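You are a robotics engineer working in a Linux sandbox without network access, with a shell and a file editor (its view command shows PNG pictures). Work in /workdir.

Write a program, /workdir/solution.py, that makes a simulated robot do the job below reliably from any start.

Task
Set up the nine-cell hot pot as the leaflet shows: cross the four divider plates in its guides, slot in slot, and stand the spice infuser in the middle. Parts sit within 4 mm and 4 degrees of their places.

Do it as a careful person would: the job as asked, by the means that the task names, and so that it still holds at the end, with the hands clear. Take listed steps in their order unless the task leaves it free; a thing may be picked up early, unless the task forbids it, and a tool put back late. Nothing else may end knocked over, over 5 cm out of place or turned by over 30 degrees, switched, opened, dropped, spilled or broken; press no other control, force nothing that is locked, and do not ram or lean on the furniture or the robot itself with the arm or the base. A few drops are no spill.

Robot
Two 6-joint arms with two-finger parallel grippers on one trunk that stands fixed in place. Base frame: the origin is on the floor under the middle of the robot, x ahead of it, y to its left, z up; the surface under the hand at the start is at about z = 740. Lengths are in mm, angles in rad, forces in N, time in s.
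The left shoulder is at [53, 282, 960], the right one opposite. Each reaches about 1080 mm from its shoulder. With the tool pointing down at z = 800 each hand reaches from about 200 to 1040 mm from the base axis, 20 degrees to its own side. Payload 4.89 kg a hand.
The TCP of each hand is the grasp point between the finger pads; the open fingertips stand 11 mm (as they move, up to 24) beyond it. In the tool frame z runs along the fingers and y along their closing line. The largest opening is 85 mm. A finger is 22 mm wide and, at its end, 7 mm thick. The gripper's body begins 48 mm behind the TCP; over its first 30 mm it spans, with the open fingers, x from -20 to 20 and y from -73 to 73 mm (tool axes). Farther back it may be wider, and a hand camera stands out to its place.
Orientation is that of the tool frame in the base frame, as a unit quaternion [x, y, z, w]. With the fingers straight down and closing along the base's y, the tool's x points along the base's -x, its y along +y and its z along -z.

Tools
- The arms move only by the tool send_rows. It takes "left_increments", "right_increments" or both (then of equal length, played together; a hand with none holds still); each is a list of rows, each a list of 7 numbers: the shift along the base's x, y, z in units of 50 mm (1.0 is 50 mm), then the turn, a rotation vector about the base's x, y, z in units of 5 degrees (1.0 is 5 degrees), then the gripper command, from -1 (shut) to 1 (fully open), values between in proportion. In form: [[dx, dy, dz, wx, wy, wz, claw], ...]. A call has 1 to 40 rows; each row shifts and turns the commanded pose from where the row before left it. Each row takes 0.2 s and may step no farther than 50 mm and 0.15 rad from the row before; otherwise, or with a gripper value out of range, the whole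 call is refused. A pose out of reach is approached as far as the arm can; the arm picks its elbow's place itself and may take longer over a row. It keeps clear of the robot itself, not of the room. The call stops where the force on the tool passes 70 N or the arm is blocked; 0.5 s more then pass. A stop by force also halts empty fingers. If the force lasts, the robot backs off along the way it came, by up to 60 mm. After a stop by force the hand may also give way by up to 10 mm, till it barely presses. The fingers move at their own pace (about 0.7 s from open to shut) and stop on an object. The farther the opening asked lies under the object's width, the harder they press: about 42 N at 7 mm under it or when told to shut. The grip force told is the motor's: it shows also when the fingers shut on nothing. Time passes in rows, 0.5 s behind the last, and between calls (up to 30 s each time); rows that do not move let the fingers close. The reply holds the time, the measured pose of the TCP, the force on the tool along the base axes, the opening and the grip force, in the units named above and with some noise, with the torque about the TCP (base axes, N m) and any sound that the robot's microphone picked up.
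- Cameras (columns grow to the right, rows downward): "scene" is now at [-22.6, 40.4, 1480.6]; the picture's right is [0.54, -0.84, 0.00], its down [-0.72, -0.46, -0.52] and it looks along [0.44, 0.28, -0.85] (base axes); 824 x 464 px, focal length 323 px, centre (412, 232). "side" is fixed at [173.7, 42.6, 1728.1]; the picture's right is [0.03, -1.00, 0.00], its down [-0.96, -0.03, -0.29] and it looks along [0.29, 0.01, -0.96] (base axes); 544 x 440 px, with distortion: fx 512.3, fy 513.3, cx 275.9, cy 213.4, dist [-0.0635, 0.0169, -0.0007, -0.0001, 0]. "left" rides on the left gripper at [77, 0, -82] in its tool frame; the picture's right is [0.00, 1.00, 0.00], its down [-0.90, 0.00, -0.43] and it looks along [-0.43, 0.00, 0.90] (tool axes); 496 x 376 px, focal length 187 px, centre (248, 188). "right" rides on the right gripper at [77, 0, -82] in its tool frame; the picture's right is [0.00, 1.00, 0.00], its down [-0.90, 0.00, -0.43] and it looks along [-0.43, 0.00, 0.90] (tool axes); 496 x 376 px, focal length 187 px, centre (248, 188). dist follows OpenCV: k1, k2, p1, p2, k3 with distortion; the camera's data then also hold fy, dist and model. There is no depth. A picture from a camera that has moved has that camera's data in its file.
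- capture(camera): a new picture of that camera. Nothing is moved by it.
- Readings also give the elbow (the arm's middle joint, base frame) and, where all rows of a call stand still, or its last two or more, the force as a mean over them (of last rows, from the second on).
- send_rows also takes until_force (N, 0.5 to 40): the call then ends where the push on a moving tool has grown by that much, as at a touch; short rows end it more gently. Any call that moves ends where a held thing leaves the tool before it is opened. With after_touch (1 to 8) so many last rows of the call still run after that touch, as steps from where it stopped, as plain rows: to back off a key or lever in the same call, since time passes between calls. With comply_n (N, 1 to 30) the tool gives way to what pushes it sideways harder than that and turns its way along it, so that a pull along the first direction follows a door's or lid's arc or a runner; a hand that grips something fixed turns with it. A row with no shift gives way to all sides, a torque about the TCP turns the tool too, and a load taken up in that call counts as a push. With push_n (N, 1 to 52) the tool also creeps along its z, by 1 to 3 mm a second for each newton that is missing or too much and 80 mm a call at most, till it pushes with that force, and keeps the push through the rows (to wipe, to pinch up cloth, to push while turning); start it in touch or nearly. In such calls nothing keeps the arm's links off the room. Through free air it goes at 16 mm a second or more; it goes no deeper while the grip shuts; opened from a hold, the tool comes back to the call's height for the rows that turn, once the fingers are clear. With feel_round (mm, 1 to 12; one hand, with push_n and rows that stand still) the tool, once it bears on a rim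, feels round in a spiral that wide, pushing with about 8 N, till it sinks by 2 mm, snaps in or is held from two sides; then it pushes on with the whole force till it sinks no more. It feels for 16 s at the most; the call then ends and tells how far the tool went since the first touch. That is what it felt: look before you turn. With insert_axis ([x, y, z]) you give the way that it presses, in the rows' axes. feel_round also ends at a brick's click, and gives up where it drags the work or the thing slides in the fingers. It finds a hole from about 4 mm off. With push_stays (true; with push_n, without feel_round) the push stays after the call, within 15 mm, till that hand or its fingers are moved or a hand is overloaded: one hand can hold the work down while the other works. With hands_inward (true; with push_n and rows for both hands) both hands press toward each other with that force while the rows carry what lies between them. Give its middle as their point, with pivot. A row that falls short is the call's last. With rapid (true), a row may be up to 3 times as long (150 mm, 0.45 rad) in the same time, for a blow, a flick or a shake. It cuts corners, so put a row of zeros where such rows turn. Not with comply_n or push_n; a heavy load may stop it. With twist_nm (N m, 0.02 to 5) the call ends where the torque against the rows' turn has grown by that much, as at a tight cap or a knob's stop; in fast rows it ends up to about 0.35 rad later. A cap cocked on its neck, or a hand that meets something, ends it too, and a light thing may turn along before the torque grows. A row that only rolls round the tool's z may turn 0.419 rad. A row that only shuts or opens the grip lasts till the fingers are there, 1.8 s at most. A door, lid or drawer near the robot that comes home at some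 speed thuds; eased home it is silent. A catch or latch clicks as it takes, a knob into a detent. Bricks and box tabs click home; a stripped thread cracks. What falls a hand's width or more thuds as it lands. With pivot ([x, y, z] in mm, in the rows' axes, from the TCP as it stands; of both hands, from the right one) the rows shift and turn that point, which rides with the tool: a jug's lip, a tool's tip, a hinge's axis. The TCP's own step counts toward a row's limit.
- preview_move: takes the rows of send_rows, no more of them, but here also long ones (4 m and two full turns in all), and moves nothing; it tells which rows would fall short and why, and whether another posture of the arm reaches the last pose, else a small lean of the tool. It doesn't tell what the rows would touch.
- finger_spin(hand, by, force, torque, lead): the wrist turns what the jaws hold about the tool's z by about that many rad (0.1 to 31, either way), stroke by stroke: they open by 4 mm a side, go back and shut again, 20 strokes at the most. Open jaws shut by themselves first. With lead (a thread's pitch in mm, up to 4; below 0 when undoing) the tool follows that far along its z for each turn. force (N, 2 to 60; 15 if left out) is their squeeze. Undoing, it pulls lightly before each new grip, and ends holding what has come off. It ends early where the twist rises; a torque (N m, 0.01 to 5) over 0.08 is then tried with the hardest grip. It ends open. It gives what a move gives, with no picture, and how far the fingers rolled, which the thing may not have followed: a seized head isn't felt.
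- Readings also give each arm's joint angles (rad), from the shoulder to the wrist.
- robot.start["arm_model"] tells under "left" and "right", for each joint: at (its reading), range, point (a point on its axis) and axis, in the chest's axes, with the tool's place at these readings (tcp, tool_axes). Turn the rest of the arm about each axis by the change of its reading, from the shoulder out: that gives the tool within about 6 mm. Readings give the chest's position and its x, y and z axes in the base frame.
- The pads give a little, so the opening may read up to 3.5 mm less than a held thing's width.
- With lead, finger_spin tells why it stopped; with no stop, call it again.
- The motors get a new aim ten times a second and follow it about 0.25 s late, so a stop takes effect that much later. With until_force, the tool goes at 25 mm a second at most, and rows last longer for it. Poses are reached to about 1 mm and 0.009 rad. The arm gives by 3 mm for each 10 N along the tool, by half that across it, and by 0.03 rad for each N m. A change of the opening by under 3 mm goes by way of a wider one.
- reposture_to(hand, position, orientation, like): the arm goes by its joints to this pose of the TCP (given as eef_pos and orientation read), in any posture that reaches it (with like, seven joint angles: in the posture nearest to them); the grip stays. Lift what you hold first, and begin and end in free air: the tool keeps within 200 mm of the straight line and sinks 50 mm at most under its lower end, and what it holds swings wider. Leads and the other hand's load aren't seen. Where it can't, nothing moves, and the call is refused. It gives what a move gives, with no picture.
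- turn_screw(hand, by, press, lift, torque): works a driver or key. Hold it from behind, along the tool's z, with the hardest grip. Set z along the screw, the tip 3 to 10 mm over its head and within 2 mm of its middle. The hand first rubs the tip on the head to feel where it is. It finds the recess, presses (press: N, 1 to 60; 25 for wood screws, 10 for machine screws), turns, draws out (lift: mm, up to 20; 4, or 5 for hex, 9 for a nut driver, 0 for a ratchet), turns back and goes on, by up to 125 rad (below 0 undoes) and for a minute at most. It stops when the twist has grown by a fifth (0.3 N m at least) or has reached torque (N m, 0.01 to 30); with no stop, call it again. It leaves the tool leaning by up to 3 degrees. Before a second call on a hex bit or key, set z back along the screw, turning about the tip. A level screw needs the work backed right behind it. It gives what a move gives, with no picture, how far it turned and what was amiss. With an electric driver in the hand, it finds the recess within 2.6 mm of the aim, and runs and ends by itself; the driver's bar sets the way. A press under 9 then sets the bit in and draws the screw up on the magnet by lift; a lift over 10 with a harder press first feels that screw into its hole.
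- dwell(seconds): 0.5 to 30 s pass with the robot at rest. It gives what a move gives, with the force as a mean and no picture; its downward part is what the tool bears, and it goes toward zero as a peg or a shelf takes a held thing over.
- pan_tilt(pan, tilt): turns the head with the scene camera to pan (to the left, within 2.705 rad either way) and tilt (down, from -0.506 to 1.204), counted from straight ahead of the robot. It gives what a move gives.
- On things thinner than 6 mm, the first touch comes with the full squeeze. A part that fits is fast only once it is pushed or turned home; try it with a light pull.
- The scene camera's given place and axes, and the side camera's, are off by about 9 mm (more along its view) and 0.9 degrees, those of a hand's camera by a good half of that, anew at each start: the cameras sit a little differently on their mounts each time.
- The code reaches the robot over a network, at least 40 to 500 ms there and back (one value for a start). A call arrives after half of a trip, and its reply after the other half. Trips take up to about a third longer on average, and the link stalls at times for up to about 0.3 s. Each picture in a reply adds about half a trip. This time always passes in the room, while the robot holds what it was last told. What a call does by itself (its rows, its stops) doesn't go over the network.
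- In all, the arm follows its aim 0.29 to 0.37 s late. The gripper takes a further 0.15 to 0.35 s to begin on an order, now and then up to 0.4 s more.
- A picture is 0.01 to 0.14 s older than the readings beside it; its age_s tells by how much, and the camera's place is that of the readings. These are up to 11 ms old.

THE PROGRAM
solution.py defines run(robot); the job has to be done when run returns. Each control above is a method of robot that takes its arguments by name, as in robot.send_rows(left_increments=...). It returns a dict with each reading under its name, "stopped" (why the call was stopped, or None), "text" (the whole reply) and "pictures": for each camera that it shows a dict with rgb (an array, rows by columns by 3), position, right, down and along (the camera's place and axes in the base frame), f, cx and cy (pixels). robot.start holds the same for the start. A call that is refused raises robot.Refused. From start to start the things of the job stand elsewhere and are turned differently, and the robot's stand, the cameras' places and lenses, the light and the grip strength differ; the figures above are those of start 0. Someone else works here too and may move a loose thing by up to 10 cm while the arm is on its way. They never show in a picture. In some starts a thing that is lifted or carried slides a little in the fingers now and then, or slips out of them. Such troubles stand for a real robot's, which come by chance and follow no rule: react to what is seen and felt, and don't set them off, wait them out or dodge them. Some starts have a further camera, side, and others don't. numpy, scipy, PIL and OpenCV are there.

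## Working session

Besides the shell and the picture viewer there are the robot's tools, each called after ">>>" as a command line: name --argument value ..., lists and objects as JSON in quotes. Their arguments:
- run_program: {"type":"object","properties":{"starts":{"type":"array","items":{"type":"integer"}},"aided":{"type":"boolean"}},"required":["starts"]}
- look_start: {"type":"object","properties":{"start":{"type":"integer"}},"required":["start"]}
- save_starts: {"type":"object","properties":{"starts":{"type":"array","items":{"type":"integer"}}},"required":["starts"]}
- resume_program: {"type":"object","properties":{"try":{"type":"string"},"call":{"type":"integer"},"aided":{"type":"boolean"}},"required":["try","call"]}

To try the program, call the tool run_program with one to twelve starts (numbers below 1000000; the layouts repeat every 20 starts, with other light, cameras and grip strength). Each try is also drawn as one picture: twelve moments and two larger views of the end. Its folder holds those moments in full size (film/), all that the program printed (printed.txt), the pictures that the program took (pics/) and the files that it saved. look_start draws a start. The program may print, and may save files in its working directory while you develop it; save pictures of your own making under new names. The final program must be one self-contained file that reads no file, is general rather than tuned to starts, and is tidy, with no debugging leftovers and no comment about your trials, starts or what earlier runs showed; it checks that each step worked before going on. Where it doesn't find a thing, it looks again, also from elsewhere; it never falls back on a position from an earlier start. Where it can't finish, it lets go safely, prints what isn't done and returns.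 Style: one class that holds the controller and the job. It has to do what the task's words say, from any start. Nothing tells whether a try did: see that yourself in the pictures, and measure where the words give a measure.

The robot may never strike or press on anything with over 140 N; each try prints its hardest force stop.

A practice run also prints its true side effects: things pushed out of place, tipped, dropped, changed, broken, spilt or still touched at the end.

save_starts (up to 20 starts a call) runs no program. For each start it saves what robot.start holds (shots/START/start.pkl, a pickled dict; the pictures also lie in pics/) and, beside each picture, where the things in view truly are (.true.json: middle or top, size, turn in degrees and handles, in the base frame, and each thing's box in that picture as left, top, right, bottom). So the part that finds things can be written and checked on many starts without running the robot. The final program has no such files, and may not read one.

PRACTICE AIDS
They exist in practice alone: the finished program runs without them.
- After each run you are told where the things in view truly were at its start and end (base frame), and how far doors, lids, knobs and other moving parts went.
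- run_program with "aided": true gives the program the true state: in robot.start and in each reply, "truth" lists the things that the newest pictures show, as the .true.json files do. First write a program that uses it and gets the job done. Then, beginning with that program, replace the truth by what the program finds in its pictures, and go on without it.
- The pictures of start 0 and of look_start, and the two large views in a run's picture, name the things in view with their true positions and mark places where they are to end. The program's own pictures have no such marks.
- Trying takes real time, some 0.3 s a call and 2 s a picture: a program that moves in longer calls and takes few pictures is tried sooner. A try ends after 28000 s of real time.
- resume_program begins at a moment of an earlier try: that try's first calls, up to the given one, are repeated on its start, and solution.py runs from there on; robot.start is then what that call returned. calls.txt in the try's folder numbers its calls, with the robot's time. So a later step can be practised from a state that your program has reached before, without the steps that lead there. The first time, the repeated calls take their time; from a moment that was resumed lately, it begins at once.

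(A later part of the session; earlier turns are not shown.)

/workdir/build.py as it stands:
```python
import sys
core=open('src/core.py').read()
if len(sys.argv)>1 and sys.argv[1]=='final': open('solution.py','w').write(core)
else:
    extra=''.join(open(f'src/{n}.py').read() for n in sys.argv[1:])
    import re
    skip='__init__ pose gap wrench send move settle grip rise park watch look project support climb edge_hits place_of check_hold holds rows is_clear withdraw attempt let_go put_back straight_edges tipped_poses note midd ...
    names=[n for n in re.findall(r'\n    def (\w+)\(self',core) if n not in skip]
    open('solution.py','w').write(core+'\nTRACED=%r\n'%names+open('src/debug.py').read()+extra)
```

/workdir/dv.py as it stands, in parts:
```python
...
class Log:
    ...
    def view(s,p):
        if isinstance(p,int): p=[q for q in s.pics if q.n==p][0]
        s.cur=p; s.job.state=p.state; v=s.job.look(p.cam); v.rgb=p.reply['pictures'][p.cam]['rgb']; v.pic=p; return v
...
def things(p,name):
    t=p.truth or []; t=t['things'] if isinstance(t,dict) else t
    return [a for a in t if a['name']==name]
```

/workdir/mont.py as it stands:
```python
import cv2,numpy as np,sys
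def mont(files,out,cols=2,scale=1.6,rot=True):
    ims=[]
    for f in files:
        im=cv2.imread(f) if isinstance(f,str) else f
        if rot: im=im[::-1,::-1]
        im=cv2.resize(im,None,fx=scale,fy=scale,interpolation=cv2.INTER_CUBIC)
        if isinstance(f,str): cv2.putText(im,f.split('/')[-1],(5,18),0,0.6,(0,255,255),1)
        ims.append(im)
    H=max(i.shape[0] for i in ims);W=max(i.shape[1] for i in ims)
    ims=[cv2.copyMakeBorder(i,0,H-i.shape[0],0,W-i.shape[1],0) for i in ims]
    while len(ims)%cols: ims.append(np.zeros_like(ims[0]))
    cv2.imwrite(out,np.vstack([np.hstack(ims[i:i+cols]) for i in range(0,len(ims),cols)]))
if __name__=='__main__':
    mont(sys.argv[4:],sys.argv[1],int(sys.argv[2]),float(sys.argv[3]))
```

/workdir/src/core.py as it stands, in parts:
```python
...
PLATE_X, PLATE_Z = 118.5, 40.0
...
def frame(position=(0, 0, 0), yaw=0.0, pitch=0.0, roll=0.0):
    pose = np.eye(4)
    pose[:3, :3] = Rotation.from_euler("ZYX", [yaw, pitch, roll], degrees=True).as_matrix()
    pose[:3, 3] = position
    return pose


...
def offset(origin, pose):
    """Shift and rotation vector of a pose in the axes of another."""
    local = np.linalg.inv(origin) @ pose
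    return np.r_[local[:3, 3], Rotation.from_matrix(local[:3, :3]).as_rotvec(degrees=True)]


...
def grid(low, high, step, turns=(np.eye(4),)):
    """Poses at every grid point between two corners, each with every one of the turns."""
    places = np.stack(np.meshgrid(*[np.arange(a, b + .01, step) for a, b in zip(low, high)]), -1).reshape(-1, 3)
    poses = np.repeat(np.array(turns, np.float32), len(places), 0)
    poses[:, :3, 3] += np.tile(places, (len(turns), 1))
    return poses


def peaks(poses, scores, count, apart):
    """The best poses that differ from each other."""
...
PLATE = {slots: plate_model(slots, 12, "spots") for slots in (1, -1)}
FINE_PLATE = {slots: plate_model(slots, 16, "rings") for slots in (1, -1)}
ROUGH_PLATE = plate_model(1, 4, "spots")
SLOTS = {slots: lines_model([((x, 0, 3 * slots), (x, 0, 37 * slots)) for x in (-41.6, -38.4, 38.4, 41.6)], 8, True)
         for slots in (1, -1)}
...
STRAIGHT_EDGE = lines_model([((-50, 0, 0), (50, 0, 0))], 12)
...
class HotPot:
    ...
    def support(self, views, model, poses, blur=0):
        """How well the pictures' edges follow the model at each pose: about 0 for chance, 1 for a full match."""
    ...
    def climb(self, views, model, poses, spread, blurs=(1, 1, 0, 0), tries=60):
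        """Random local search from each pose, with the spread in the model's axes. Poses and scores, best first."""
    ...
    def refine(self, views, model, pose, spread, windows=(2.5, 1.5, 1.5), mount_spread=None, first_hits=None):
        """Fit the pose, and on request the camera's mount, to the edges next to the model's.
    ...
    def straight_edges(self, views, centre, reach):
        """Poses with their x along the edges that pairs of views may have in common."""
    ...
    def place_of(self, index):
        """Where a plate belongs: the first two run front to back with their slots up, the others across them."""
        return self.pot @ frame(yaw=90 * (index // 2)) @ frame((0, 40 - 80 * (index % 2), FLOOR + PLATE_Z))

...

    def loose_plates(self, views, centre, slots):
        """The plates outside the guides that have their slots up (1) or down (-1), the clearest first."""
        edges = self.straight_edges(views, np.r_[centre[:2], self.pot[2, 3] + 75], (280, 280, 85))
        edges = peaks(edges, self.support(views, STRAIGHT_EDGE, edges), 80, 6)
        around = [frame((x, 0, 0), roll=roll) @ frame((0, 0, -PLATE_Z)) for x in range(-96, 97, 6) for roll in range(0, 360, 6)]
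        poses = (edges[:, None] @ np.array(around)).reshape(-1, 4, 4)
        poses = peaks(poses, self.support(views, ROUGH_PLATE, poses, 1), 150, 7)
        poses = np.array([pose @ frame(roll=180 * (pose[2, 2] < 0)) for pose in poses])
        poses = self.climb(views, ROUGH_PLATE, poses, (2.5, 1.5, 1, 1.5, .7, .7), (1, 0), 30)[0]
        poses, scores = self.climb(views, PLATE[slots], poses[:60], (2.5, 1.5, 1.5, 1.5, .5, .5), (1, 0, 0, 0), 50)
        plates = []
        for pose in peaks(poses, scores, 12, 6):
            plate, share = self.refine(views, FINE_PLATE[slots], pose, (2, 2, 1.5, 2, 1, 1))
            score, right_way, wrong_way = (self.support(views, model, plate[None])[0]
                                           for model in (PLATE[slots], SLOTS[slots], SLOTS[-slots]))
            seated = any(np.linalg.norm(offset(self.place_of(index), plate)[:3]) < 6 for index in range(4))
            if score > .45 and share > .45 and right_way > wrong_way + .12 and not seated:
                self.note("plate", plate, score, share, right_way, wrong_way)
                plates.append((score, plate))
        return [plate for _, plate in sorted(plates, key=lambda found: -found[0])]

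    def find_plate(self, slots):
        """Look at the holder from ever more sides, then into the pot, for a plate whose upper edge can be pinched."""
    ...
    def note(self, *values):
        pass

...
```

```bash
cd /workdir && sed -n 660,945p src/core.py; cat src/debug.py; cat src/drops.py; cat dv.py; cat t27.py
```

```text
        for spot in (beside if self.rack is None else self.rack, raised(self.pot, 52)):
            views = []
            for turn, lean in ((0, 3), (-75, 32), (-40, 20), (75, 32)):
                self.move("right", sight(spot[:3, 3], yaw_of(spot) + turn, lean, 285))
                views.append(self.look("right"))
                for plate in self.loose_plates(views, spot[:3, 3], slots) if len(views) > 1 else []:
                    if tilt_of(plate) < 55 and self.is_clear(plate @ PINCH, PLATE_GRIP.open):
                        return plate, views
            self.park("left")
        raise RuntimeError("no plate that can be taken was found")

    def pick_plate(self, slots):
        """Pinch a loose plate at the middle of its upper edge and lift it clear. Returns its pose in the hand."""
        self.opening["right"] = PLATE_GRIP.open
        plate, views = self.find_plate(slots)
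        self.move("right", plate @ PINCH @ frame((20, 0, -67)))
        near = self.look("right")
        if not self.edge_is_at([near], plate, (0, 1, 1, 0, .5, .3)):
            raise RuntimeError("the plate is no longer where it was seen")
        plate = self.refine(views + [near], FINE_PLATE[slots], plate, (2, 2, 1.5, 1.5, 1, 1))[0]
        if tilt_of(plate) < 7:
            # In its holder a plate leans a little; it is drawn out upright, over the middle of its slot.
            plate = frame((plate @ (0, 0, -28, 1))[:3] + (0, 0, 28), yaw_of(plate))
            if np.abs(offset(self.pot, plate)[:2]).max() > FLANGE:
                self.rack = plate
        hold = self.take("right", plate, plate @ PINCH, PLATE_GRIP, 24)
        self.move("right", self.pose("right") @ frame((0, 0, -35)), 8, rest=0)
        hand = self.pose("right")
        self.move("right", tool((*hand[:2, 3], self.pot[2, 3] + RIM + 68 + hold[2, 3]), yaw_of(hand)), 18, rest=0)
        return hold

    def inspect_plate(self, view, hold, slots):
        """See how the plate sits in the fingers now."""
        hand = self.pose("right")
        poses = hand @ hold @ grid((-20, 0, -24), (20, 0, 16), 2, [frame(pitch=pitch) for pitch in range(-10, 11)])
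        found, scores = self.search([view], PLATE[slots], poses, (1, 0, 1, 0, .5, 0))
        plate, share = self.refine([view], FINE_PLATE[slots], found[0], (3, 0, 3, 0, 2, 0), (2, 1.5, 1.2))
        return np.linalg.inv(hand) @ plate

    def feed(self, hand, hold, place):
        """Lower the held plate into its guides in small steps, giving way to what it touches. True at the floor."""
        release = np.linalg.inv(hold)
        self.move(hand, raised(place, 90) @ release, 12)
        self.settle(hand, raised(place, 90) @ release, .5)
        self.send(hand, np.zeros((4, 6)))
        tare = self.wrench(hand)
        shift, push = np.zeros(6), 0.0
        for _ in range(90):
            height = offset(place, self.pose(hand) @ hold)[2]
            entering = height > 76
            step = 1.3 if entering else 2.0 if height < 6 else 3.0
            if entering and push > 1.8:
                step = -.7
            self.move(hand, place @ nudge(shift + (0, 0, height - step, 0, 0, 0)) @ release, rest=0)
            self.check_hold(hand)
            force, torque = (self.wrench(hand) - tare).reshape(2, 3) @ place[:3, :3]
            push = force[2]
            self.note("feed %.1f" % height, shift[[0, 1, 5]], force.round(1), torque)
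            if entering and abs(torque[1]) > .09:
                shift[0] += .6 * np.sign(torque[1])
            shift[:2] += np.clip(.15 * (force[:2] - np.clip(force[:2], -1.2, 1.2)), -.6, .6)
            shift[5] += np.clip(1.0 * (torque[2] - np.clip(torque[2], -.08, .08)), -.2, .2)
            if push > 9:
                return height < 20
        return False

    def note(self, *values):
        pass

    def set_plate(self, index):
        slots = 1 if index < 2 else -1
        self.watch("left")
        hold = self.pick_plate(slots)
        for _ in range(6):
            self.watch("left")
            self.move("right", raised(self.place_of(index), 114) @ np.linalg.inv(hold), 25)
            self.check_hold("right")
            if not self.track_pot([self.look("right")]):
                continue
            hold = self.inspect_plate(self.look("left"), hold, slots)
            self.fed.add(index)
            if self.feed("right", hold, self.place_of(index)):
                break
            self.move("right", raised(self.place_of(index), 100) @ np.linalg.inv(hold), 6)
        else:
            raise RuntimeError("the plate did not go into its guides")
        self.move("right", raised(self.pose("right"), 1.5), rest=0)
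        self.let_go("right")

    # ---------------------------------------------------------------- the infuser

    def middle(self):
        return frame(self.pot[:3, 3] + (0, 0, FLOOR + INFUSER_Z))

    def standing_infuser(self, views, centre, reach, step=4):
        """The upright infuser within reach of a place, on the table or in the pot, or None."""
        centre = np.r_[centre[:2], self.pot[2, 3] + INFUSER_Z + 2]
        poses = grid(centre - (reach, reach, 0), centre + (reach, reach, 0), step)
        found, scores = self.search(views, INFUSER, poses, (2, 2, 0, 0, 0, 0), rough=ROUGH_INFUSER)
        infuser = found[0]
        in_pot = np.abs(offset(self.pot, infuser)[:2]).max() < FLANGE
        infuser[2, 3] = self.pot[2, 3] + INFUSER_Z + FLOOR * in_pot
        return self.refine(views, INFUSER, infuser, (3, 3, 0, 0, 0, 0))[0] if scores[0] > .52 else None

    def tipped_infuser(self, views, poses):
        """The infuser, lying or leaning, near one of the poses, or None."""
        found, scores = self.search(views, INFUSER, poses, (2, 3, 3, 5, 3, 0), 2, 40, ROUGH_INFUSER)
        found, scores = self.climb(views, INFUSER, found[:6], (1, 1.5, 1.5, 2.5, 2, 0), (1, 0, 0))
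        return self.refine(views, INFUSER, found[0], (1, 3, 3, 4, 2, 0))[0] if scores[0] > .5 else None

    def tipped_poses(self, on_pot):
        """The ways in which a fallen infuser can rest: on the grid in the pot, or on the table around it."""
        if on_pot:
            turns = [frame(yaw=yaw, pitch=pitch) for yaw in range(0, 360, 20) for pitch in range(15, 100, 20)]
            return self.pot @ grid((-112, -112, 64), (112, 112, 120), 8, turns)
        poses = grid((-270, -330, INFUSER_R), (270, 360, INFUSER_R), 6, [frame(yaw=yaw, pitch=90) for yaw in range(0, 360, 15)])
        return self.pot @ poses[np.abs(poses[:, :2, 3]).max(1) > FLANGE + 10]

    def find_infuser(self):
        """Look with the head, then with the left hand: where the head saw it, and else all round the pot."""
        self.park("left")
        self.park("right")
        guess = self.standing_infuser([self.scene_view()], self.pot[:3, 3] + (0, 100, 0), 300)
        if guess is not None:
            self.move("left", sight(guess[:3, 3], 0, 0, 260))
            infuser = self.standing_infuser([self.look("left")], guess[:3, 3], 130, 3)
            if infuser is not None:
                return infuser
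        for aside in (220, 0, -200):
            spot = np.maximum(self.pot[:3, 3] + (0, aside, 50), (420, -np.inf, 0))
            views = []
            for yaw, lean in ((-90, 20), (0, 0), (90, 20)):
                self.move("left", sight(spot, yaw, lean, 300))
                views.append(self.look("left"))
            infuser = self.standing_infuser(views, spot, 280)
            if infuser is None:
                infuser = self.tipped_infuser(views, self.tipped_poses(aside == 0))
            if infuser is not None:
                return infuser
        raise RuntimeError("the infuser was not found")

    def plan_grasp(self, infuser):
        """The most upright way to take the infuser that is clear and within reach: spin about it, grasp, grip."""
        ways = [(BODY_GRIP, tool((0, 0, 4), 0, lean)) for lean in (-90, -70)]
        for lean in (0, -20, 20, -45, 45, -70, 70, -90):
            height = 26 + FINGERTIP * np.cos(np.radians(lean)) + 15 * abs(np.sin(np.radians(lean)))
            ways.append((FIRM_KNOB_GRIP if tilt_of(infuser) > 20 else LIGHT_KNOB_GRIP, tool((0, 0, height), 0, lean)))
        options = []
        for grip, grasp in ways:
            for spin in range(-180, 180, 15):
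                pose = infuser @ frame(yaw=spin) @ grasp
                cost = tilt_of(pose) + abs(yaw_of(pose)) / 20 + 25 * (grip is BODY_GRIP)
                if pose[2, 2] < -.5 and self.is_clear(pose, grip.open):
                    options.append((cost, frame(yaw=spin), grasp, grip))
        for _, spin, grasp, grip in sorted(options, key=lambda option: option[0])[:50]:
            start = infuser @ spin @ grasp @ frame((0, 0, -47))
            if self.reaches("left", raised(start, 980 - start[2, 3]), start, infuser @ spin @ grasp):
                return spin, grasp, grip
        raise RuntimeError("the infuser cannot be reached")

    def pick_infuser(self, infuser):
        """Take the infuser after a last look from close by. Returns its pose in the hand."""
        spin, grasp, grip = self.plan_grasp(infuser)
        self.opening["left"] = grip.open
        start = infuser @ spin @ grasp @ frame((0, 0, -47))
        self.move("left", raised(start, 980 - start[2, 3]), rest=0)
        self.move("left", start, 25)
        views = [self.look("left")]
        if tilt_of(infuser) < 1:
            infuser = self.standing_infuser(views, infuser[:3, 3], 6, 2)
        else:
            infuser = self.tipped_infuser(views, infuser @ grid((0, -6, -6), (0, 6, 6), 3))
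        if infuser is None:
            raise RuntimeError("the infuser is no longer where it was seen")
        return self.take("left", infuser @ spin, infuser @ spin @ grasp, grip, 4)

    def lift_infuser(self, hold):
        """Lift it above the rim, first drawing it away from the pot where the flange overhangs it."""
        infuser = self.pose("left") @ hold
        local = offset(self.pot, infuser)[:2]
        side = np.abs(local).argmax()
        room = FLANGE + INFUSER_R + 8 + 25 * (tilt_of(infuser) > 20) - abs(local[side])
        if abs(local[side]) > FLANGE:
            away = frame(self.pot[:3, side] * np.sign(local[side]) * max(room, 0))
            if room > 0:
                self.move("left", raised(away @ self.pose("left"), 5), 8)
            if self.stand is None or tilt_of(infuser) < 5:
                self.stand = frame((*(away @ infuser)[:2, 3], self.pot[2, 3] + INFUSER_Z))
        self.move("left", raised(self.pose("left"), self.pot[2, 3] + RIM + 76 + 30 * (tilt_of(infuser) > 5) - infuser[2, 3]), 18, rest=0)

    def stand_infuser(self, hold):
        """Turn the infuser upright, the hand coming from the free side, and stand it where it stood before."""
        stand = self.pot @ frame((0, 210, INFUSER_Z)) if self.stand is None else self.stand
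        goal = frame(stand[:3, 3], 55 if hold[0, 2] > 0 else -125) @ np.linalg.inv(hold)
        self.move("left", tool((max(stand[0, 3], 420), stand[1, 3], 1010), yaw_of(goal)), 25)
        self.move("left", raised(goal, 130), 25)
        self.check_hold("left")
        self.move("left", raised(goal, 25), 15)
        if not self.touches("left", raised(goal, -15), 2, 4):
            raise RuntimeError("the infuser did not come to stand")
        self.let_go("left")
        self.move("left", tool((max(stand[0, 3], 420), stand[1, 3], 1010), yaw_of(goal)))

    def enter_cell(self, hold):
        """Carry the infuser over the middle cell, see how it sits in the fingers, and lower it in."""
        for _ in range(3):
            self.move("left", raised(self.middle(), 108) @ np.linalg.inv(hold), 25)
            self.check_hold("left")
            self.watch("right")
            views = [self.look("left"), self.look("right")]
            if self.track_pot(views[:1]):
                break
        poses = self.pose("left") @ hold @ grid((-9, 0, -15), (9, 0, 6), 3, [frame(pitch=a) for a in range(-12, 13, 2)])
        held = self.search(views, INFUSER, poses, (1.5, 0, 1.5, 0, 1, 0))[0][0]
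        hold = np.linalg.inv(self.pose("left")) @ self.refine(views, INFUSER, held, (3, 0, 3, 0, 2, 0))[0]
        self.move("left", raised(self.middle(), 88) @ np.linalg.inv(hold), 12)
        self.settle("left", raised(self.middle(), 88) @ np.linalg.inv(hold))
        self.touches("left", raised(self.middle(), 16) @ np.linalg.inv(hold), 5, 4)
        if offset(self.middle(), self.pose("left") @ hold)[2] > 25:
            raise RuntimeError("the infuser did not enter the middle cell")
        return hold

    def set_infuser(self, in_cell):
        """Stand the infuser in the middle; from within that cell it is only lifted a little."""
        hold = self.pick_infuser(self.find_infuser() if in_cell is None else in_cell)
        if in_cell is None:
            self.lift_infuser(hold)
            if tilt_of(hold) > 30:
                return self.stand_infuser(hold)
            hold = self.enter_cell(hold)
        else:
            self.move("left", raised(self.pose("left"), 6), 4)
        height = offset(self.middle(), self.pose("left") @ hold)[2]
        self.settle("left", raised(self.middle(), height) @ np.linalg.inv(hold), .5)
        self.touches("left", raised(self.middle(), -8) @ np.linalg.inv(hold), 1.5, 3)
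        self.check_hold("left")
        self.let_go("left")

    # ---------------------------------------------------------------- the job

    def next_step(self):
        """See what is still missing and do the first of it."""
        if not self.surveyed:
            self.survey()
        plates_done = self.missing[0] not in PLATES
        views = self.overview("left" if plates_done else "right")
        infuser = self.standing_infuser(views, self.pot[:3, 3], 12, 2)
        centred = infuser is not None and np.linalg.norm(offset(self.middle(), infuser)[:2]) < 2.2
        if centred or not plates_done:
            plates = [name for index, name in enumerate(PLATES) if not self.is_seated(views, index)]
            self.missing = plates + ["the infuser"] * (not centred)
        if self.missing == ["the infuser"]:
            self.set_infuser(infuser)
        elif self.missing:
            self.set_plate(PLATES.index(self.missing[0]))

    def attempt(self, step, *arguments):
        try:
            step(*arguments)
        except (RuntimeError, self.robot.Refused) as setback:
            self.note("SETBACK", setback)
            return False
        return True

    def work(self):
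        setbacks = 0
        for _ in range(20):
            if not self.attempt(self.next_step):
                setbacks += 1
                for hand in OTHER:
                    self.attempt(self.put_back, hand)
                    self.attempt(self.let_go, hand)
            if not self.missing or setbacks > 6:
                break
        for hand in OTHER:
            self.attempt(self.park, hand)
        print("Not done: " + ", ".join(self.missing) if self.missing else "The hot pot is set up.")


def run(robot):
    HotPot(robot).work()


# ---- development recorder (not part of the final program)
import pickle, sys, traceback
np.set_printoptions(suppress=True, precision=2, linewidth=200)
class Rec:
    def __init__(s, robot):
        s.r = robot; s.start = robot.start; s.Refused = robot.Refused; s.calls = []; s.truth = robot.start.get('truth'); s.t = 0
        s.f = open('notes.txt', 'w')
    def note(s, *a):
        print('%3d %.1f' % (len(s.calls), s.t), *a, file=s.f, flush=True)
    def __getattr__(s, name):
        def call(**kw):
            stack = [f.name for f in traceback.extract_stack()[:-1] if f.name not in ('run', 'work', 'send', '<module>', 'call', 'traced')]
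            r = getattr(s.r, name)(**kw)
            s.t = r.get('t', s.t)
            if 'truth' in r: s.truth = r['truth']
            s.calls.append(dict(name=name, kw=kw, reply=r, stack=stack, mount={k: v.copy() for k, v in s.job.mount.items()}, pot=s.job.pot))
            if r.get('stopped') and 'as much as was asked' not in r['stopped']: s.note('STOP', stack[-3:], r['stopped'][:120])
            if 'heard' in r['text']: s.note('HEARD', [l for l in r['text'].split('\n') if 'heard' in l])
            if name == 'capture': s.note('pic', kw['camera'], '/'.join(stack[-3:-1]))
            return r
        return call
    def things(s, name):
        t = s.truth or []; t = t['things'] if isinstance(t, dict) else t
        return [a for a in t if a['name'] == name]
class Dev(HotPot):
    def note(self, *a):
        self.robot.note(*[brief(x) for x in a])
        if a[0] == 'SETBACK':
            print('SETBACK call', len(self.robot.calls), str(a[1])[:70])
            self.robot.note('TRUTH', [(t['name'][:3], t['centre'], t['yaw'], t['tilt']) for n in ('square pot', 'plate holder', 'divider plate', 'spice infuser') for t in self.robot.things(n)])
def brief(x):
    if isinstance(x, np.ndarray) and x.shape == (4, 4): return 'P' + str(np.r_[x[:3, 3], Rotation.from_matrix(x[:3, :3]).as_euler('ZYX', degrees=True)].round(1))
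    if isinstance(x, np.ndarray) and x.ndim == 3: return brief(x[0]) if len(x) else '[]'
    if isinstance(x, np.ndarray): return str(x[:4])
    if isinstance(x, (tuple, list)): return '(' + ' '.join(map(brief, x[:6])) + ')'
    if isinstance(x, SimpleNamespace): return getattr(x, 'camera', 'ns')
    if isinstance(x, (float, np.floating)): return '%.2f' % x
    return str(x)
def trace(name):
    f = getattr(Dev, name)
    def traced(self, *a, **k):
        up = sys._getframe(1).f_code.co_name
        try: r = f(self, *a, **k)
        except RuntimeError as e:
            self.robot.note('RAISE', name, e); raise
        if up not in ('calibrate',): self.robot.note(up + '>' + name, brief(r))
        return r
    setattr(Dev, name, traced)
for _n in TRACED: trace(_n)
def run(robot):
    rec = Rec(robot); job = Dev(rec); rec.job = job
    try: job.work()
    except RuntimeError as e: print('GAVE UP', e)
    finally:
        pickle.dump(dict(calls=rec.calls, start=robot.start), open('log.pkl', 'wb'))

class Done(Exception): pass
class Drops(Dev):
    def setup(self):
        self.rng = np.random.default_rng(int(self.robot.start['pictures']['scene']['rgb'].astype(np.int64).sum()))
        self.k = self.rng.integers(4); self.n = 0
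    def tell(self, name):
        self.robot.note('OUTCOME', [(t['centre'], t['yaw'], t['tilt']) for t in self.robot.things(name)])
    def pick_plate(self, slots):
        hold = Dev.pick_plate(self, slots)
        self.n += 1
        if self.n > self.k:
            src = self.held['right'].source
            h = self.rng.uniform(35, 110); dy = self.rng.choice([-1, 1]) * self.rng.uniform(1.2, 3)
            self.move('right', raised(src @ frame((0, dy, 0)), h))
            self.robot.note('DROP', self.k, h, dy)
            self.release('right'); self.rise('right', 960)
            c = np.r_[src[:2, 3], 790]
            for turn, lean, d in ((0, 3, 290), (-75, 32, 280), (0, 35, 280), (75, 32, 280)):
                self.move('right', sight(c, turn, lean, d)); self.look('right')
            self.tell('divider plate')
            inf = self.find_infuser(); self.pick_infuser(inf); src = self.held['left'].source
            self.rise('left', src[2, 3] + 40)
            a = self.rng.choice([-1, 1]); t = self.rng.uniform(25, 40); yaw = self.rng.uniform(-60, 60)
            self.move('left', tool(self.pose('left')[:3, 3], yaw, a * t))
            self.release('left'); self.rise('left', 980)
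            c = np.r_[src[:2, 3], 780]
            for turn, lean, d in ((0, 0, 280), (0, 35, 280), (-75, 32, 280)):
                self.move('left', sight(c, turn, lean, d)); self.look('left')
            self.park('left'); self.scene_view()
            self.tell('spice infuser')
            raise Done
        return hold
def run(robot):
    rec = Rec(robot); job = Drops(rec); rec.job = job; job.setup()
    try: job.work()
    except Done: pass
    finally: pickle.dump(dict(calls=rec.calls, start=robot.start), open('log.pkl', 'wb'))
import sys,time,pickle,glob; sys.path.insert(0,'src')
from core import *
from mont import mont
np.set_printoptions(suppress=True,precision=2,linewidth=190)
class Log:
    def __init__(s,run):
        d=pickle.load(open(f'runs/{run}/log.pkl','rb')); s.calls=d['calls']; s.start=d['start']; s.job=HotPot(s); s.pics=[]
        st=dict(s.start)
        for i,c in enumerate(s.calls):
            if c['name']=='capture':
                s.pics.append(SimpleNamespace(n=i+1,cam=c['kw']['camera'],tag='/'.join(c['stack'][-3:-1]),state=st,reply=c['reply'],truth=c['reply'].get('truth'),mount=c['mount'],pot=c['pot']))
            else: st={**st,**c['reply']}
        s.job.mount={k:v.copy() for k,v in s.calls[-1]['mount'].items()}
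    def capture(s,camera): return s.cur.reply
    def view(s,p):
        if isinstance(p,int): p=[q for q in s.pics if q.n==p][0]
        s.cur=p; s.job.state=p.state; v=s.job.look(p.cam); v.rgb=p.reply['pictures'][p.cam]['rgb']; v.pic=p; return v
    def show(s,v,items=(),scale=2):
        im=cv2.resize(v.rgb[:,:,::-1].copy(),None,fx=scale,fy=scale,interpolation=cv2.INTER_CUBIC)
        for k,(model,pose) in enumerate(items):
            u,w,_,_,wt=(np.ravel(a) for a in s.job.project(v,model,pose[None]))
            for a,b,c in zip(u,w,wt):
                if c>0.05 and abs(a)<3000 and abs(b)<3000: cv2.circle(im,(int(round((a+.5)*scale-.5)),int(round((b+.5)*scale-.5))),1,[(0,0,255),(0,255,0),(0,255,255),(255,0,255),(255,255,0)][k%5],-1)
        return im
def things(p,name):
    t=p.truth or []; t=t['things'] if isinstance(t,dict) else t
    return [a for a in t if a['name']==name]
from dv import *
from multiprocessing import Pool
import sys
def one(run):
    L=Log(run); J=L.job; ps=[p for p in L.pics if p.tag.endswith('find_plate')]; txt=[]
    for a,b in zip(ps[::2],ps[1::2]):
        J.mount={k:v.copy() for k,v in a.mount.items()}; J.pot=a.pot
        views=[L.view(a),L.view(b)]
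        T=[t for t in things(a,'divider plate') if t['centre'][2]!=784]
        if not T: continue
        want=1 if any(t['tilt']<90 for t in T) else -1
        got=[]; J.note=lambda *a:got.append(a[1:]); t0=time.time()
        out=J.loose_plates(views,views[0].pose[:3,3],want)
        C=np.array([t['centre'] for t in T])
        if not out: txt.append('MISS'); continue
        g=max(got,key=lambda g:g[1]); d=np.linalg.norm(C-out[0][:3,3],axis=1); k=d.argmin()
        txt.append('%.2f,%.2f,%.2f e%.0f'%(g[1],g[2],g[3]-g[4],d[k])+(' WRONG' if d[k]>4.5 or (T[k]['tilt']<90)!=(want>0) else ''))
    return run+' '+' | '.join(txt)+' %.0fs'%(time.time()-t0)
if __name__=='__main__':
    cv2.setNumThreads(1)
    with Pool(2) as P:
        for t in P.imap(one,[r[5:] for r in sorted(glob.glob('runs/009*')+glob.glob('runs/012*'))]): print(t,flush=True)
```

```bash
cd /workdir && grep -n "def find_plate" -A48 src/core_v1.txt; grep -n "def loose_plates" -A30 src/core_v1.txt
```

```text
492:    def find_plate(self, slots):
493-        centre = self.pot[:3, 3] + (0, -240, 52) if self.rack is None else self.rack[:3, 3]
494-        yaw = 0 if self.rack is None else yaw_of(self.rack)
495-        views = []
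496-        for turn, lean, distance in ((0, 3, 290), (-75, 32, 280)):
497-            self.move("right", sight(centre, yaw + turn, lean, distance))
498-            views.append(self.look("right"))
499-        plate = self.locate_plate(views, centre, slots)
500-        if plate is None:
501-            raise RuntimeError("no plate found")
502-        return plate, views
503-
504-    def locate_plate(self, views, centre, slots):
505-        """The clearest plate that stands in the holder with its slots the wanted way up."""
506-        centre = np.r_[centre[:2], self.pot[2, 3] + 52]
507-        poses = grid(centre - (200, 180, 0), centre + (200, 160, 0), 4, [frame(yaw=a) for a in np.arange(-60, 60, 2.5)])
508-        poses = peaks(poses, self.support(views, ROUGH_PLATE, poses, 1), 150, 7)
509-        poses = self.climb(views, ROUGH_PLATE, poses, (2.5, 1.5, 0, 1, 0, .7), (1, 0), 20)[0]
510-        poses, scores = self.climb(views, PLATE[slots], poses[:60], (2, 1, 0, 1, 0, .4), (0, 0), 20)
511-        seen = []
512-        for pose in poses[scores > .3]:
513-            if all(abs(offset(other, pose)[1]) > 15 for other in seen):
514-                seen.append(pose)
515-                plate, share = self.refine(views, FINE_PLATE[slots], pose, (2, 2, .5, 1.5, .3, 1))
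516-                right_way, wrong_way = (self.support(views, SLOTS[way], plate[None])[0] for way in (slots, -slots))
517-                self.note("plate", plate, share, right_way, wrong_way, self.support(views, PLATE[slots], pose[None])[0])
518-                if share > .45 and right_way > wrong_way + .1:
519-                    return plate
520-        return None
521-
522-    def pick_plate(self, slots):
523-        """Pinch a loose plate at the middle of its upper edge and lift it clear. Returns its pose in the hand."""
524-        self.opening["right"] = 22
525-        plate, views = self.find_plate(slots)
526-        self.rack = plate
527-        self.move("right", plate @ frame((-20, 0, PLATE_Z + 55)) @ DOWN)
528-        near = self.look("right")
529-        if not self.edge_is_at([near], plate, (0, 1, 1, 0, .5, .3)):
530-            raise RuntimeError("the plate is no longer where it was seen")
531-        plate = self.refine(views + [near], FINE_PLATE[slots], plate, (2, 2, .5, 1.5, .3, 1))[0]
532-        plate = frame((plate @ (0, 0, -28, 1))[:3] + (0, 0, 28), yaw_of(plate))
533-        hold = self.take("right", plate, plate @ frame((0, 0, PLATE_Z - 12)) @ DOWN, 42, PLATE_GRIP)
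534-        self.move("right", self.pose("right") @ frame((0, 0, -35)), 8, rest=0)
535-        self.rise("right", self.pot[2, 3] + RIM + 96, 18)
536-        return frame((hold[0, 3], 0, hold[2, 3])) @ DOWN
537-
538-    def take(self, hand, thing, grasp, run_in, grip):
539-        """Run in along the fingers, ready to stop at a touch, and shut them. Returns the thing's pose in the hand."""
540-        self.move(hand, grasp @ frame((0, 0, -run_in)))
```

```bash
cd /workdir && python - <<'E'
s=open('src/core.py').read()
a=s.index('    def loose_plates(self'); b=s.index('    def find_plate(self')
new='''    def plate_guesses(self, views, centre):
        """Poses to search from, with the ways they may vary: upright in the holder, then anyhow along an edge."""
        centre = np.r_[centre[:2], self.pot[2, 3] + 52]
        turns = [frame(yaw=yaw) for yaw in np.arange(-60, 60, 2.5)]
        yield grid(centre - (200, 180, 0), centre + (200, 160, 0), 4, turns), np.array([1, 1, 0, 1, 0, 1])
        edges = self.straight_edges(views, centre + (0, 0, 23), (280, 280, 85))
        edges = peaks(edges, self.support(views, STRAIGHT_EDGE, edges), 80, 6)
        around = [frame((x, 0, 0), roll=roll) @ frame((0, 0, -PLATE_Z)) for x in range(-96, 97, 6) for roll in range(0, 360, 6)]
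        yield (edges[:, None] @ np.array(around)).reshape(-1, 4, 4), np.ones(6)

    def loose_plates(self, views, centre, slots):
        """The plates outside the guides that have their slots up (1) or down (-1), the clearest first."""
        for poses, free in self.plate_guesses(views, centre):
            poses = peaks(poses, self.support(views, ROUGH_PLATE, poses, 1), 150, 7)
            poses = np.array([pose @ frame(roll=180 * (pose[2, 2] < 0)) for pose in poses])
            poses = self.climb(views, ROUGH_PLATE, poses, free * (2.5, 1.5, 1, 1.5, .7, .7), (1, 0), 30)[0]
            poses, scores = self.climb(views, PLATE[slots], poses[:60], free * (2.5, 1.5, 1.5, 1.5, .5, .5), (1, 0, 0, 0), 50)
            for pose in peaks(poses, scores, 12, 6):
                plate, share = self.refine(views, FINE_PLATE[slots], pose, (2, 2, 1.5, 2, 1, 1))
                score, right_way, wrong_way = (self.support(views, model, plate[None])[0]
                                               for model in (PLATE[slots], SLOTS[slots], SLOTS[-slots]))
                seated = any(np.linalg.norm(offset(self.place_of(index), plate)[:3]) < 6 for index in range(4))
                self.note("plate", plate, score, share, right_way, wrong_way, free[2])
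                if score > .45 and share > .45 and right_way > wrong_way + .12 and not seated:
                    yield plate

'''
open('src/core.py','w').write(s[:a]+new+s[b:])
t=open('t27.py').read()
t=t.replace("out=J.loose_plates(views,views[0].pose[:3,3],want)","out=next(J.loose_plates(views,views[0].pose[:3,3],want),None); out=[] if out is None else [out]")
t=t.replace("g=max(got,key=lambda g:g[1])","g=got[-1]").replace("d[k])+(","d[k])+(' T2' if g[5] else '')+(")
open('t27.py','w').write(t)
E
timeout 570 python t27.py
```

```text
009_start1 MISS | 0.60,0.55,0.79 e2 | 0.57,0.55,0.79 e1 | 0.56,0.57,0.54 e1 | 0.62,0.55,0.74 e1 | 0.58,0.53,0.74 e1 | 0.66,0.51,0.27 e2 5s
009_start10 0.53,0.71,0.75 e1 | 0.55,0.59,0.80 e2 | 0.56,0.62,0.13 e1 | 0.66,0.68,0.54 e1 5s
009_start12 MISS | 0.67,0.73,0.92 e1 | 0.53,0.71,0.86 e1 | 0.63,0.70,0.36 e1 5s
009_start16 0.64,0.72,0.93 e1 | 0.67,0.65,0.89 e2 | 0.57,0.68,0.83 e1 | 0.53,0.65,0.49 e1 5s
009_start17 0.56,0.67,0.97 e2 | 0.49,0.55,0.64 e1 | 0.61,0.58,0.55 e2 | 0.49,0.53,0.13 e2 | 0.73,0.64,0.66 e1 5s
009_start18 0.50,0.71,0.81 e1 | 0.58,0.66,0.95 e1 | 0.59,0.70,0.64 e1 | 0.70,0.70,0.55 e1 5s
009_start19 0.54,0.58,0.72 e1 | 0.56,0.59,0.71 e1 | 0.54,0.60,0.62 e1 | 0.65,0.60,0.41 e1 6s
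009_start20 0.55,0.72,0.93 e1 | 0.60,0.69,0.86 e1 | 0.53,0.69,0.75 e1 | 0.62,0.68,0.64 e1 5s
009_start21 MISS | 0.65,0.58,0.80 e2 | 0.57,0.61,0.88 e1 | 0.54,0.58,0.63 e1 | 0.72,0.60,0.82 e1 | 0.55,0.58,0.31 e1 | 0.63,0.60,0.36 e1 5s
009_start22 0.53,0.74,0.87 e1 | 0.54,0.71,0.74 e1 | 0.54,0.73,0.49 e1 | 0.69,0.71,0.61 e1 5s
009_start5 0.55,0.75,1.05 e1 | 0.69,0.68,0.92 e1 | 0.56,0.67,0.65 e1 | 0.64,0.70,0.45 e1 4s
009_start9 0.56,0.67,0.92 e1 | 0.50,0.61,0.54 e0 | 0.51,0.61,0.20 e0 | 0.68,0.69,0.55 e1 5s
012_start23 0.59,0.72,0.96 e2 | 0.55,0.62,0.62 e2 | 0.55,0.62,0.41 e1 | 0.69,0.72,0.86 e1 5s
012_start24 0.47,0.72,0.81 e1 | 0.58,0.70,0.92 e1 | 0.54,0.69,0.54 e1 | 0.64,0.68,0.32 e1 6s
012_start25 0.58,0.72,1.10 e1 | 0.58,0.65,0.69 e1 | 0.55,0.65,0.66 e1 | 0.64,0.67,0.52 e1 4s
012_start26 0.52,0.70,0.58 e1 | 0.62,0.69,0.73 e2 | 0.60,0.73,0.69 e1 | 0.63,0.71,0.41 e1 6s
012_start27 0.51,0.60,0.81 e1 | 0.63,0.54,0.80 e2 | 0.51,0.49,0.64 e1 | 0.58,0.52,0.42 e2 5s
012_start28 MISS | 0.62,0.68,0.77 e1 | 0.64,0.68,0.75 e1 | 0.63,0.64,0.26 e1 6s
012_start29 0.64,0.55,0.88 e2 | 0.71,0.57,0.88 e3 | 0.53,0.55,0.60 e2 | 0.61,0.51,0.32 e1 5s
012_start30 0.52,0.71,0.95 e1 | 0.62,0.67,0.94 e1 | 0.52,0.67,0.70 e1 | 0.62,0.65,0.33 e1 5s
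012_start31 MISS | 0.58,0.54,0.69 e2 | 0.55,0.52,0.68 e1 | 0.64,0.52,0.53 e1 5s
012_start32 MISS | 0.67,0.71,0.83 e2 | 0.60,0.65,0.81 e2 | 0.59,0.63,0.31 e1 4s
012_start33 MISS | 0.70,0.72,0.99 e2 | 0.61,0.68,0.85 e1 | 0.66,0.72,0.50 e1 5s
012_start34 0.46,0.65,0.99 e3 T2 | 0.69,0.64,0.81 e2 | 0.61,0.66,0.75 e2 | 0.64,0.68,0.39 e2 5s
```

```bash
cd /workdir && cat > t28.py <<'E'
from dv import *
from multiprocessing import Pool
import sys
def one(run):
    L=Log(run); J=L.job; ps=[p for p in L.pics if p.tag.endswith('find_plate')]; txt=[]
    a,b=ps[:2]
    J.mount={k:v.copy() for k,v in a.mount.items()}; J.pot=a.pot
    views=[L.view(a),L.view(b)]
    T=[t for t in things(a,'divider plate') if t['centre'][2]!=784]
    got=[]; J.note=lambda *a:got.append(a[1:])
    out=list(J.loose_plates(views,views[0].pose[:3,3],1))
    C=np.array([t['centre'] for t in T])
    for g in got:
        d=np.linalg.norm(C-g[0][:3,3],axis=1); k=d.argmin()
        if g[1]>.33: txt.append('  T%d sc %.2f sh %.2f r-w %.2f e%.0f k%d up=%d'%(g[5]+1,g[1],g[2],g[3]-g[4],d[k],k,T[k]['tilt']<90))
    return run+'\n'+'\n'.join(txt)
if __name__=='__main__':
    cv2.setNumThreads(1)
    with Pool(2) as P:
        for t in P.imap(one,sys.argv[1:]): print(t,flush=True)
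E
timeout 500 python t28.py 009_start1 009_start12 009_start21 012_start28 012_start31 012_start33
```

```text
009_start1
  T1 sc 0.44 sh 0.52 r-w 0.81 e1 k0 up=1
  T2 sc 0.47 sh 0.41 r-w 0.77 e9 k0 up=1
  T2 sc 0.37 sh 0.30 r-w 0.30 e76 k0 up=1
  T2 sc 0.35 sh 0.35 r-w -0.20 e7 k3 up=0
  T2 sc 0.33 sh 0.37 r-w 0.54 e7 k1 up=1
009_start12
  T1 sc 0.40 sh 0.60 r-w 1.23 e1 k1 up=1
  T1 sc 0.35 sh 0.47 r-w 0.07 e2 k2 up=0
  T2 sc 0.34 sh 0.53 r-w 0.89 e6 k0 up=1
  T2 sc 0.36 sh 0.58 r-w 1.22 e2 k1 up=1
  T2 sc 0.39 sh 0.45 r-w -0.18 e3 k3 up=0
  T2 sc 0.38 sh 0.49 r-w 0.01 e1 k2 up=0
  T2 sc 0.35 sh 0.44 r-w 0.23 e42 k3 up=0
  T2 sc 0.34 sh 0.40 r-w 0.45 e79 k0 up=1
  T2 sc 0.35 sh 0.30 r-w 0.06 e20 k0 up=1
009_start21
  T1 sc 0.43 sh 0.63 r-w 0.76 e1 k0 up=1
  T1 sc 0.35 sh 0.39 r-w -0.17 e7 k3 up=0
  T1 sc 0.35 sh 0.45 r-w -0.07 e1 k3 up=0
  T2 sc 0.41 sh 0.59 r-w 0.85 e3 k0 up=1
  T2 sc 0.37 sh 0.41 r-w 0.83 e18 k0 up=1
  T2 sc 0.35 sh 0.39 r-w 0.04 e9 k3 up=0
  T2 sc 0.35 sh 0.45 r-w -0.11 e4 k3 up=0
012_start28
  T1 sc 0.41 sh 0.64 r-w 1.15 e1 k0 up=1
  T1 sc 0.34 sh 0.39 r-w 0.41 e81 k0 up=1
  T2 sc 0.40 sh 0.66 r-w 1.16 e1 k0 up=1
  T2 sc 0.40 sh 0.34 r-w 0.05 e16 k0 up=1
  T2 sc 0.37 sh 0.43 r-w 0.44 e4 k1 up=1
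  T2 sc 0.36 sh 0.36 r-w 0.28 e80 k0 up=1
  T2 sc 0.35 sh 0.39 r-w 0.68 e79 k1 up=1
012_start31
  T1 sc 0.42 sh 0.52 r-w 0.85 e2 k0 up=1
  T1 sc 0.40 sh 0.44 r-w -0.21 e1 k3 up=0
  T2 sc 0.37 sh 0.52 r-w 0.84 e3 k0 up=1
  T2 sc 0.37 sh 0.41 r-w 0.73 e21 k0 up=1
  T2 sc 0.34 sh 0.32 r-w -0.05 e12 k0 up=1
012_start33
  T1 sc 0.42 sh 0.74 r-w 0.94 e1 k0 up=1
  T1 sc 0.35 sh 0.48 r-w -0.06 e3 k3 up=0
  T1 sc 0.35 sh 0.51 r-w -0.07 e0 k2 up=0
  T2 sc 0.41 sh 0.73 r-w 0.93 e1 k0 up=1
  T2 sc 0.46 sh 0.48 r-w -0.08 e5 k3 up=0
  T2 sc 0.45 sh 0.43 r-w 0.33 e81 k0 up=1
  T2 sc 0.38 sh 0.48 r-w 0.77 e4 k1 up=1
  T2 sc 0.33 sh 0.47 r-w -0.02 e17 k0 up=1
  T2 sc 0.36 sh 0.49 r-w 0.44 e79 k0 up=1
  T2 sc 0.33 sh 0.48 r-w -0.05 e1 k2 up=0
```

```bash
cd /workdir && python - <<'E'
s=open('src/core.py').read()
s=s.replace('''"""Poses to search from, with the ways they may vary: upright in the holder, then anyhow along an edge."""''','''"""Poses to search from, the ways they may vary and the score they need: upright in the holder, then anyhow."""''')
s=s.replace("4, turns), np.array([1, 1, 0, 1, 0, 1])\n","4, turns), np.array([1, 1, 0, 1, 0, 1]), .36\n")
s=s.replace(".reshape(-1, 4, 4), np.ones(6)\n",".reshape(-1, 4, 4), np.ones(6), .46\n")
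s=s.replace("for poses, free in self.plate_guesses","for poses, free, needed in self.plate_guesses")
s=s.replace("if score > .45 and share > .45 and right_way","if score > needed and share > .45 and right_way")
open('src/core.py','w').write(s)
E
timeout 570 python t27.py | grep -c -E "MISS|WRONG"; python build.py
```

```text
0
```

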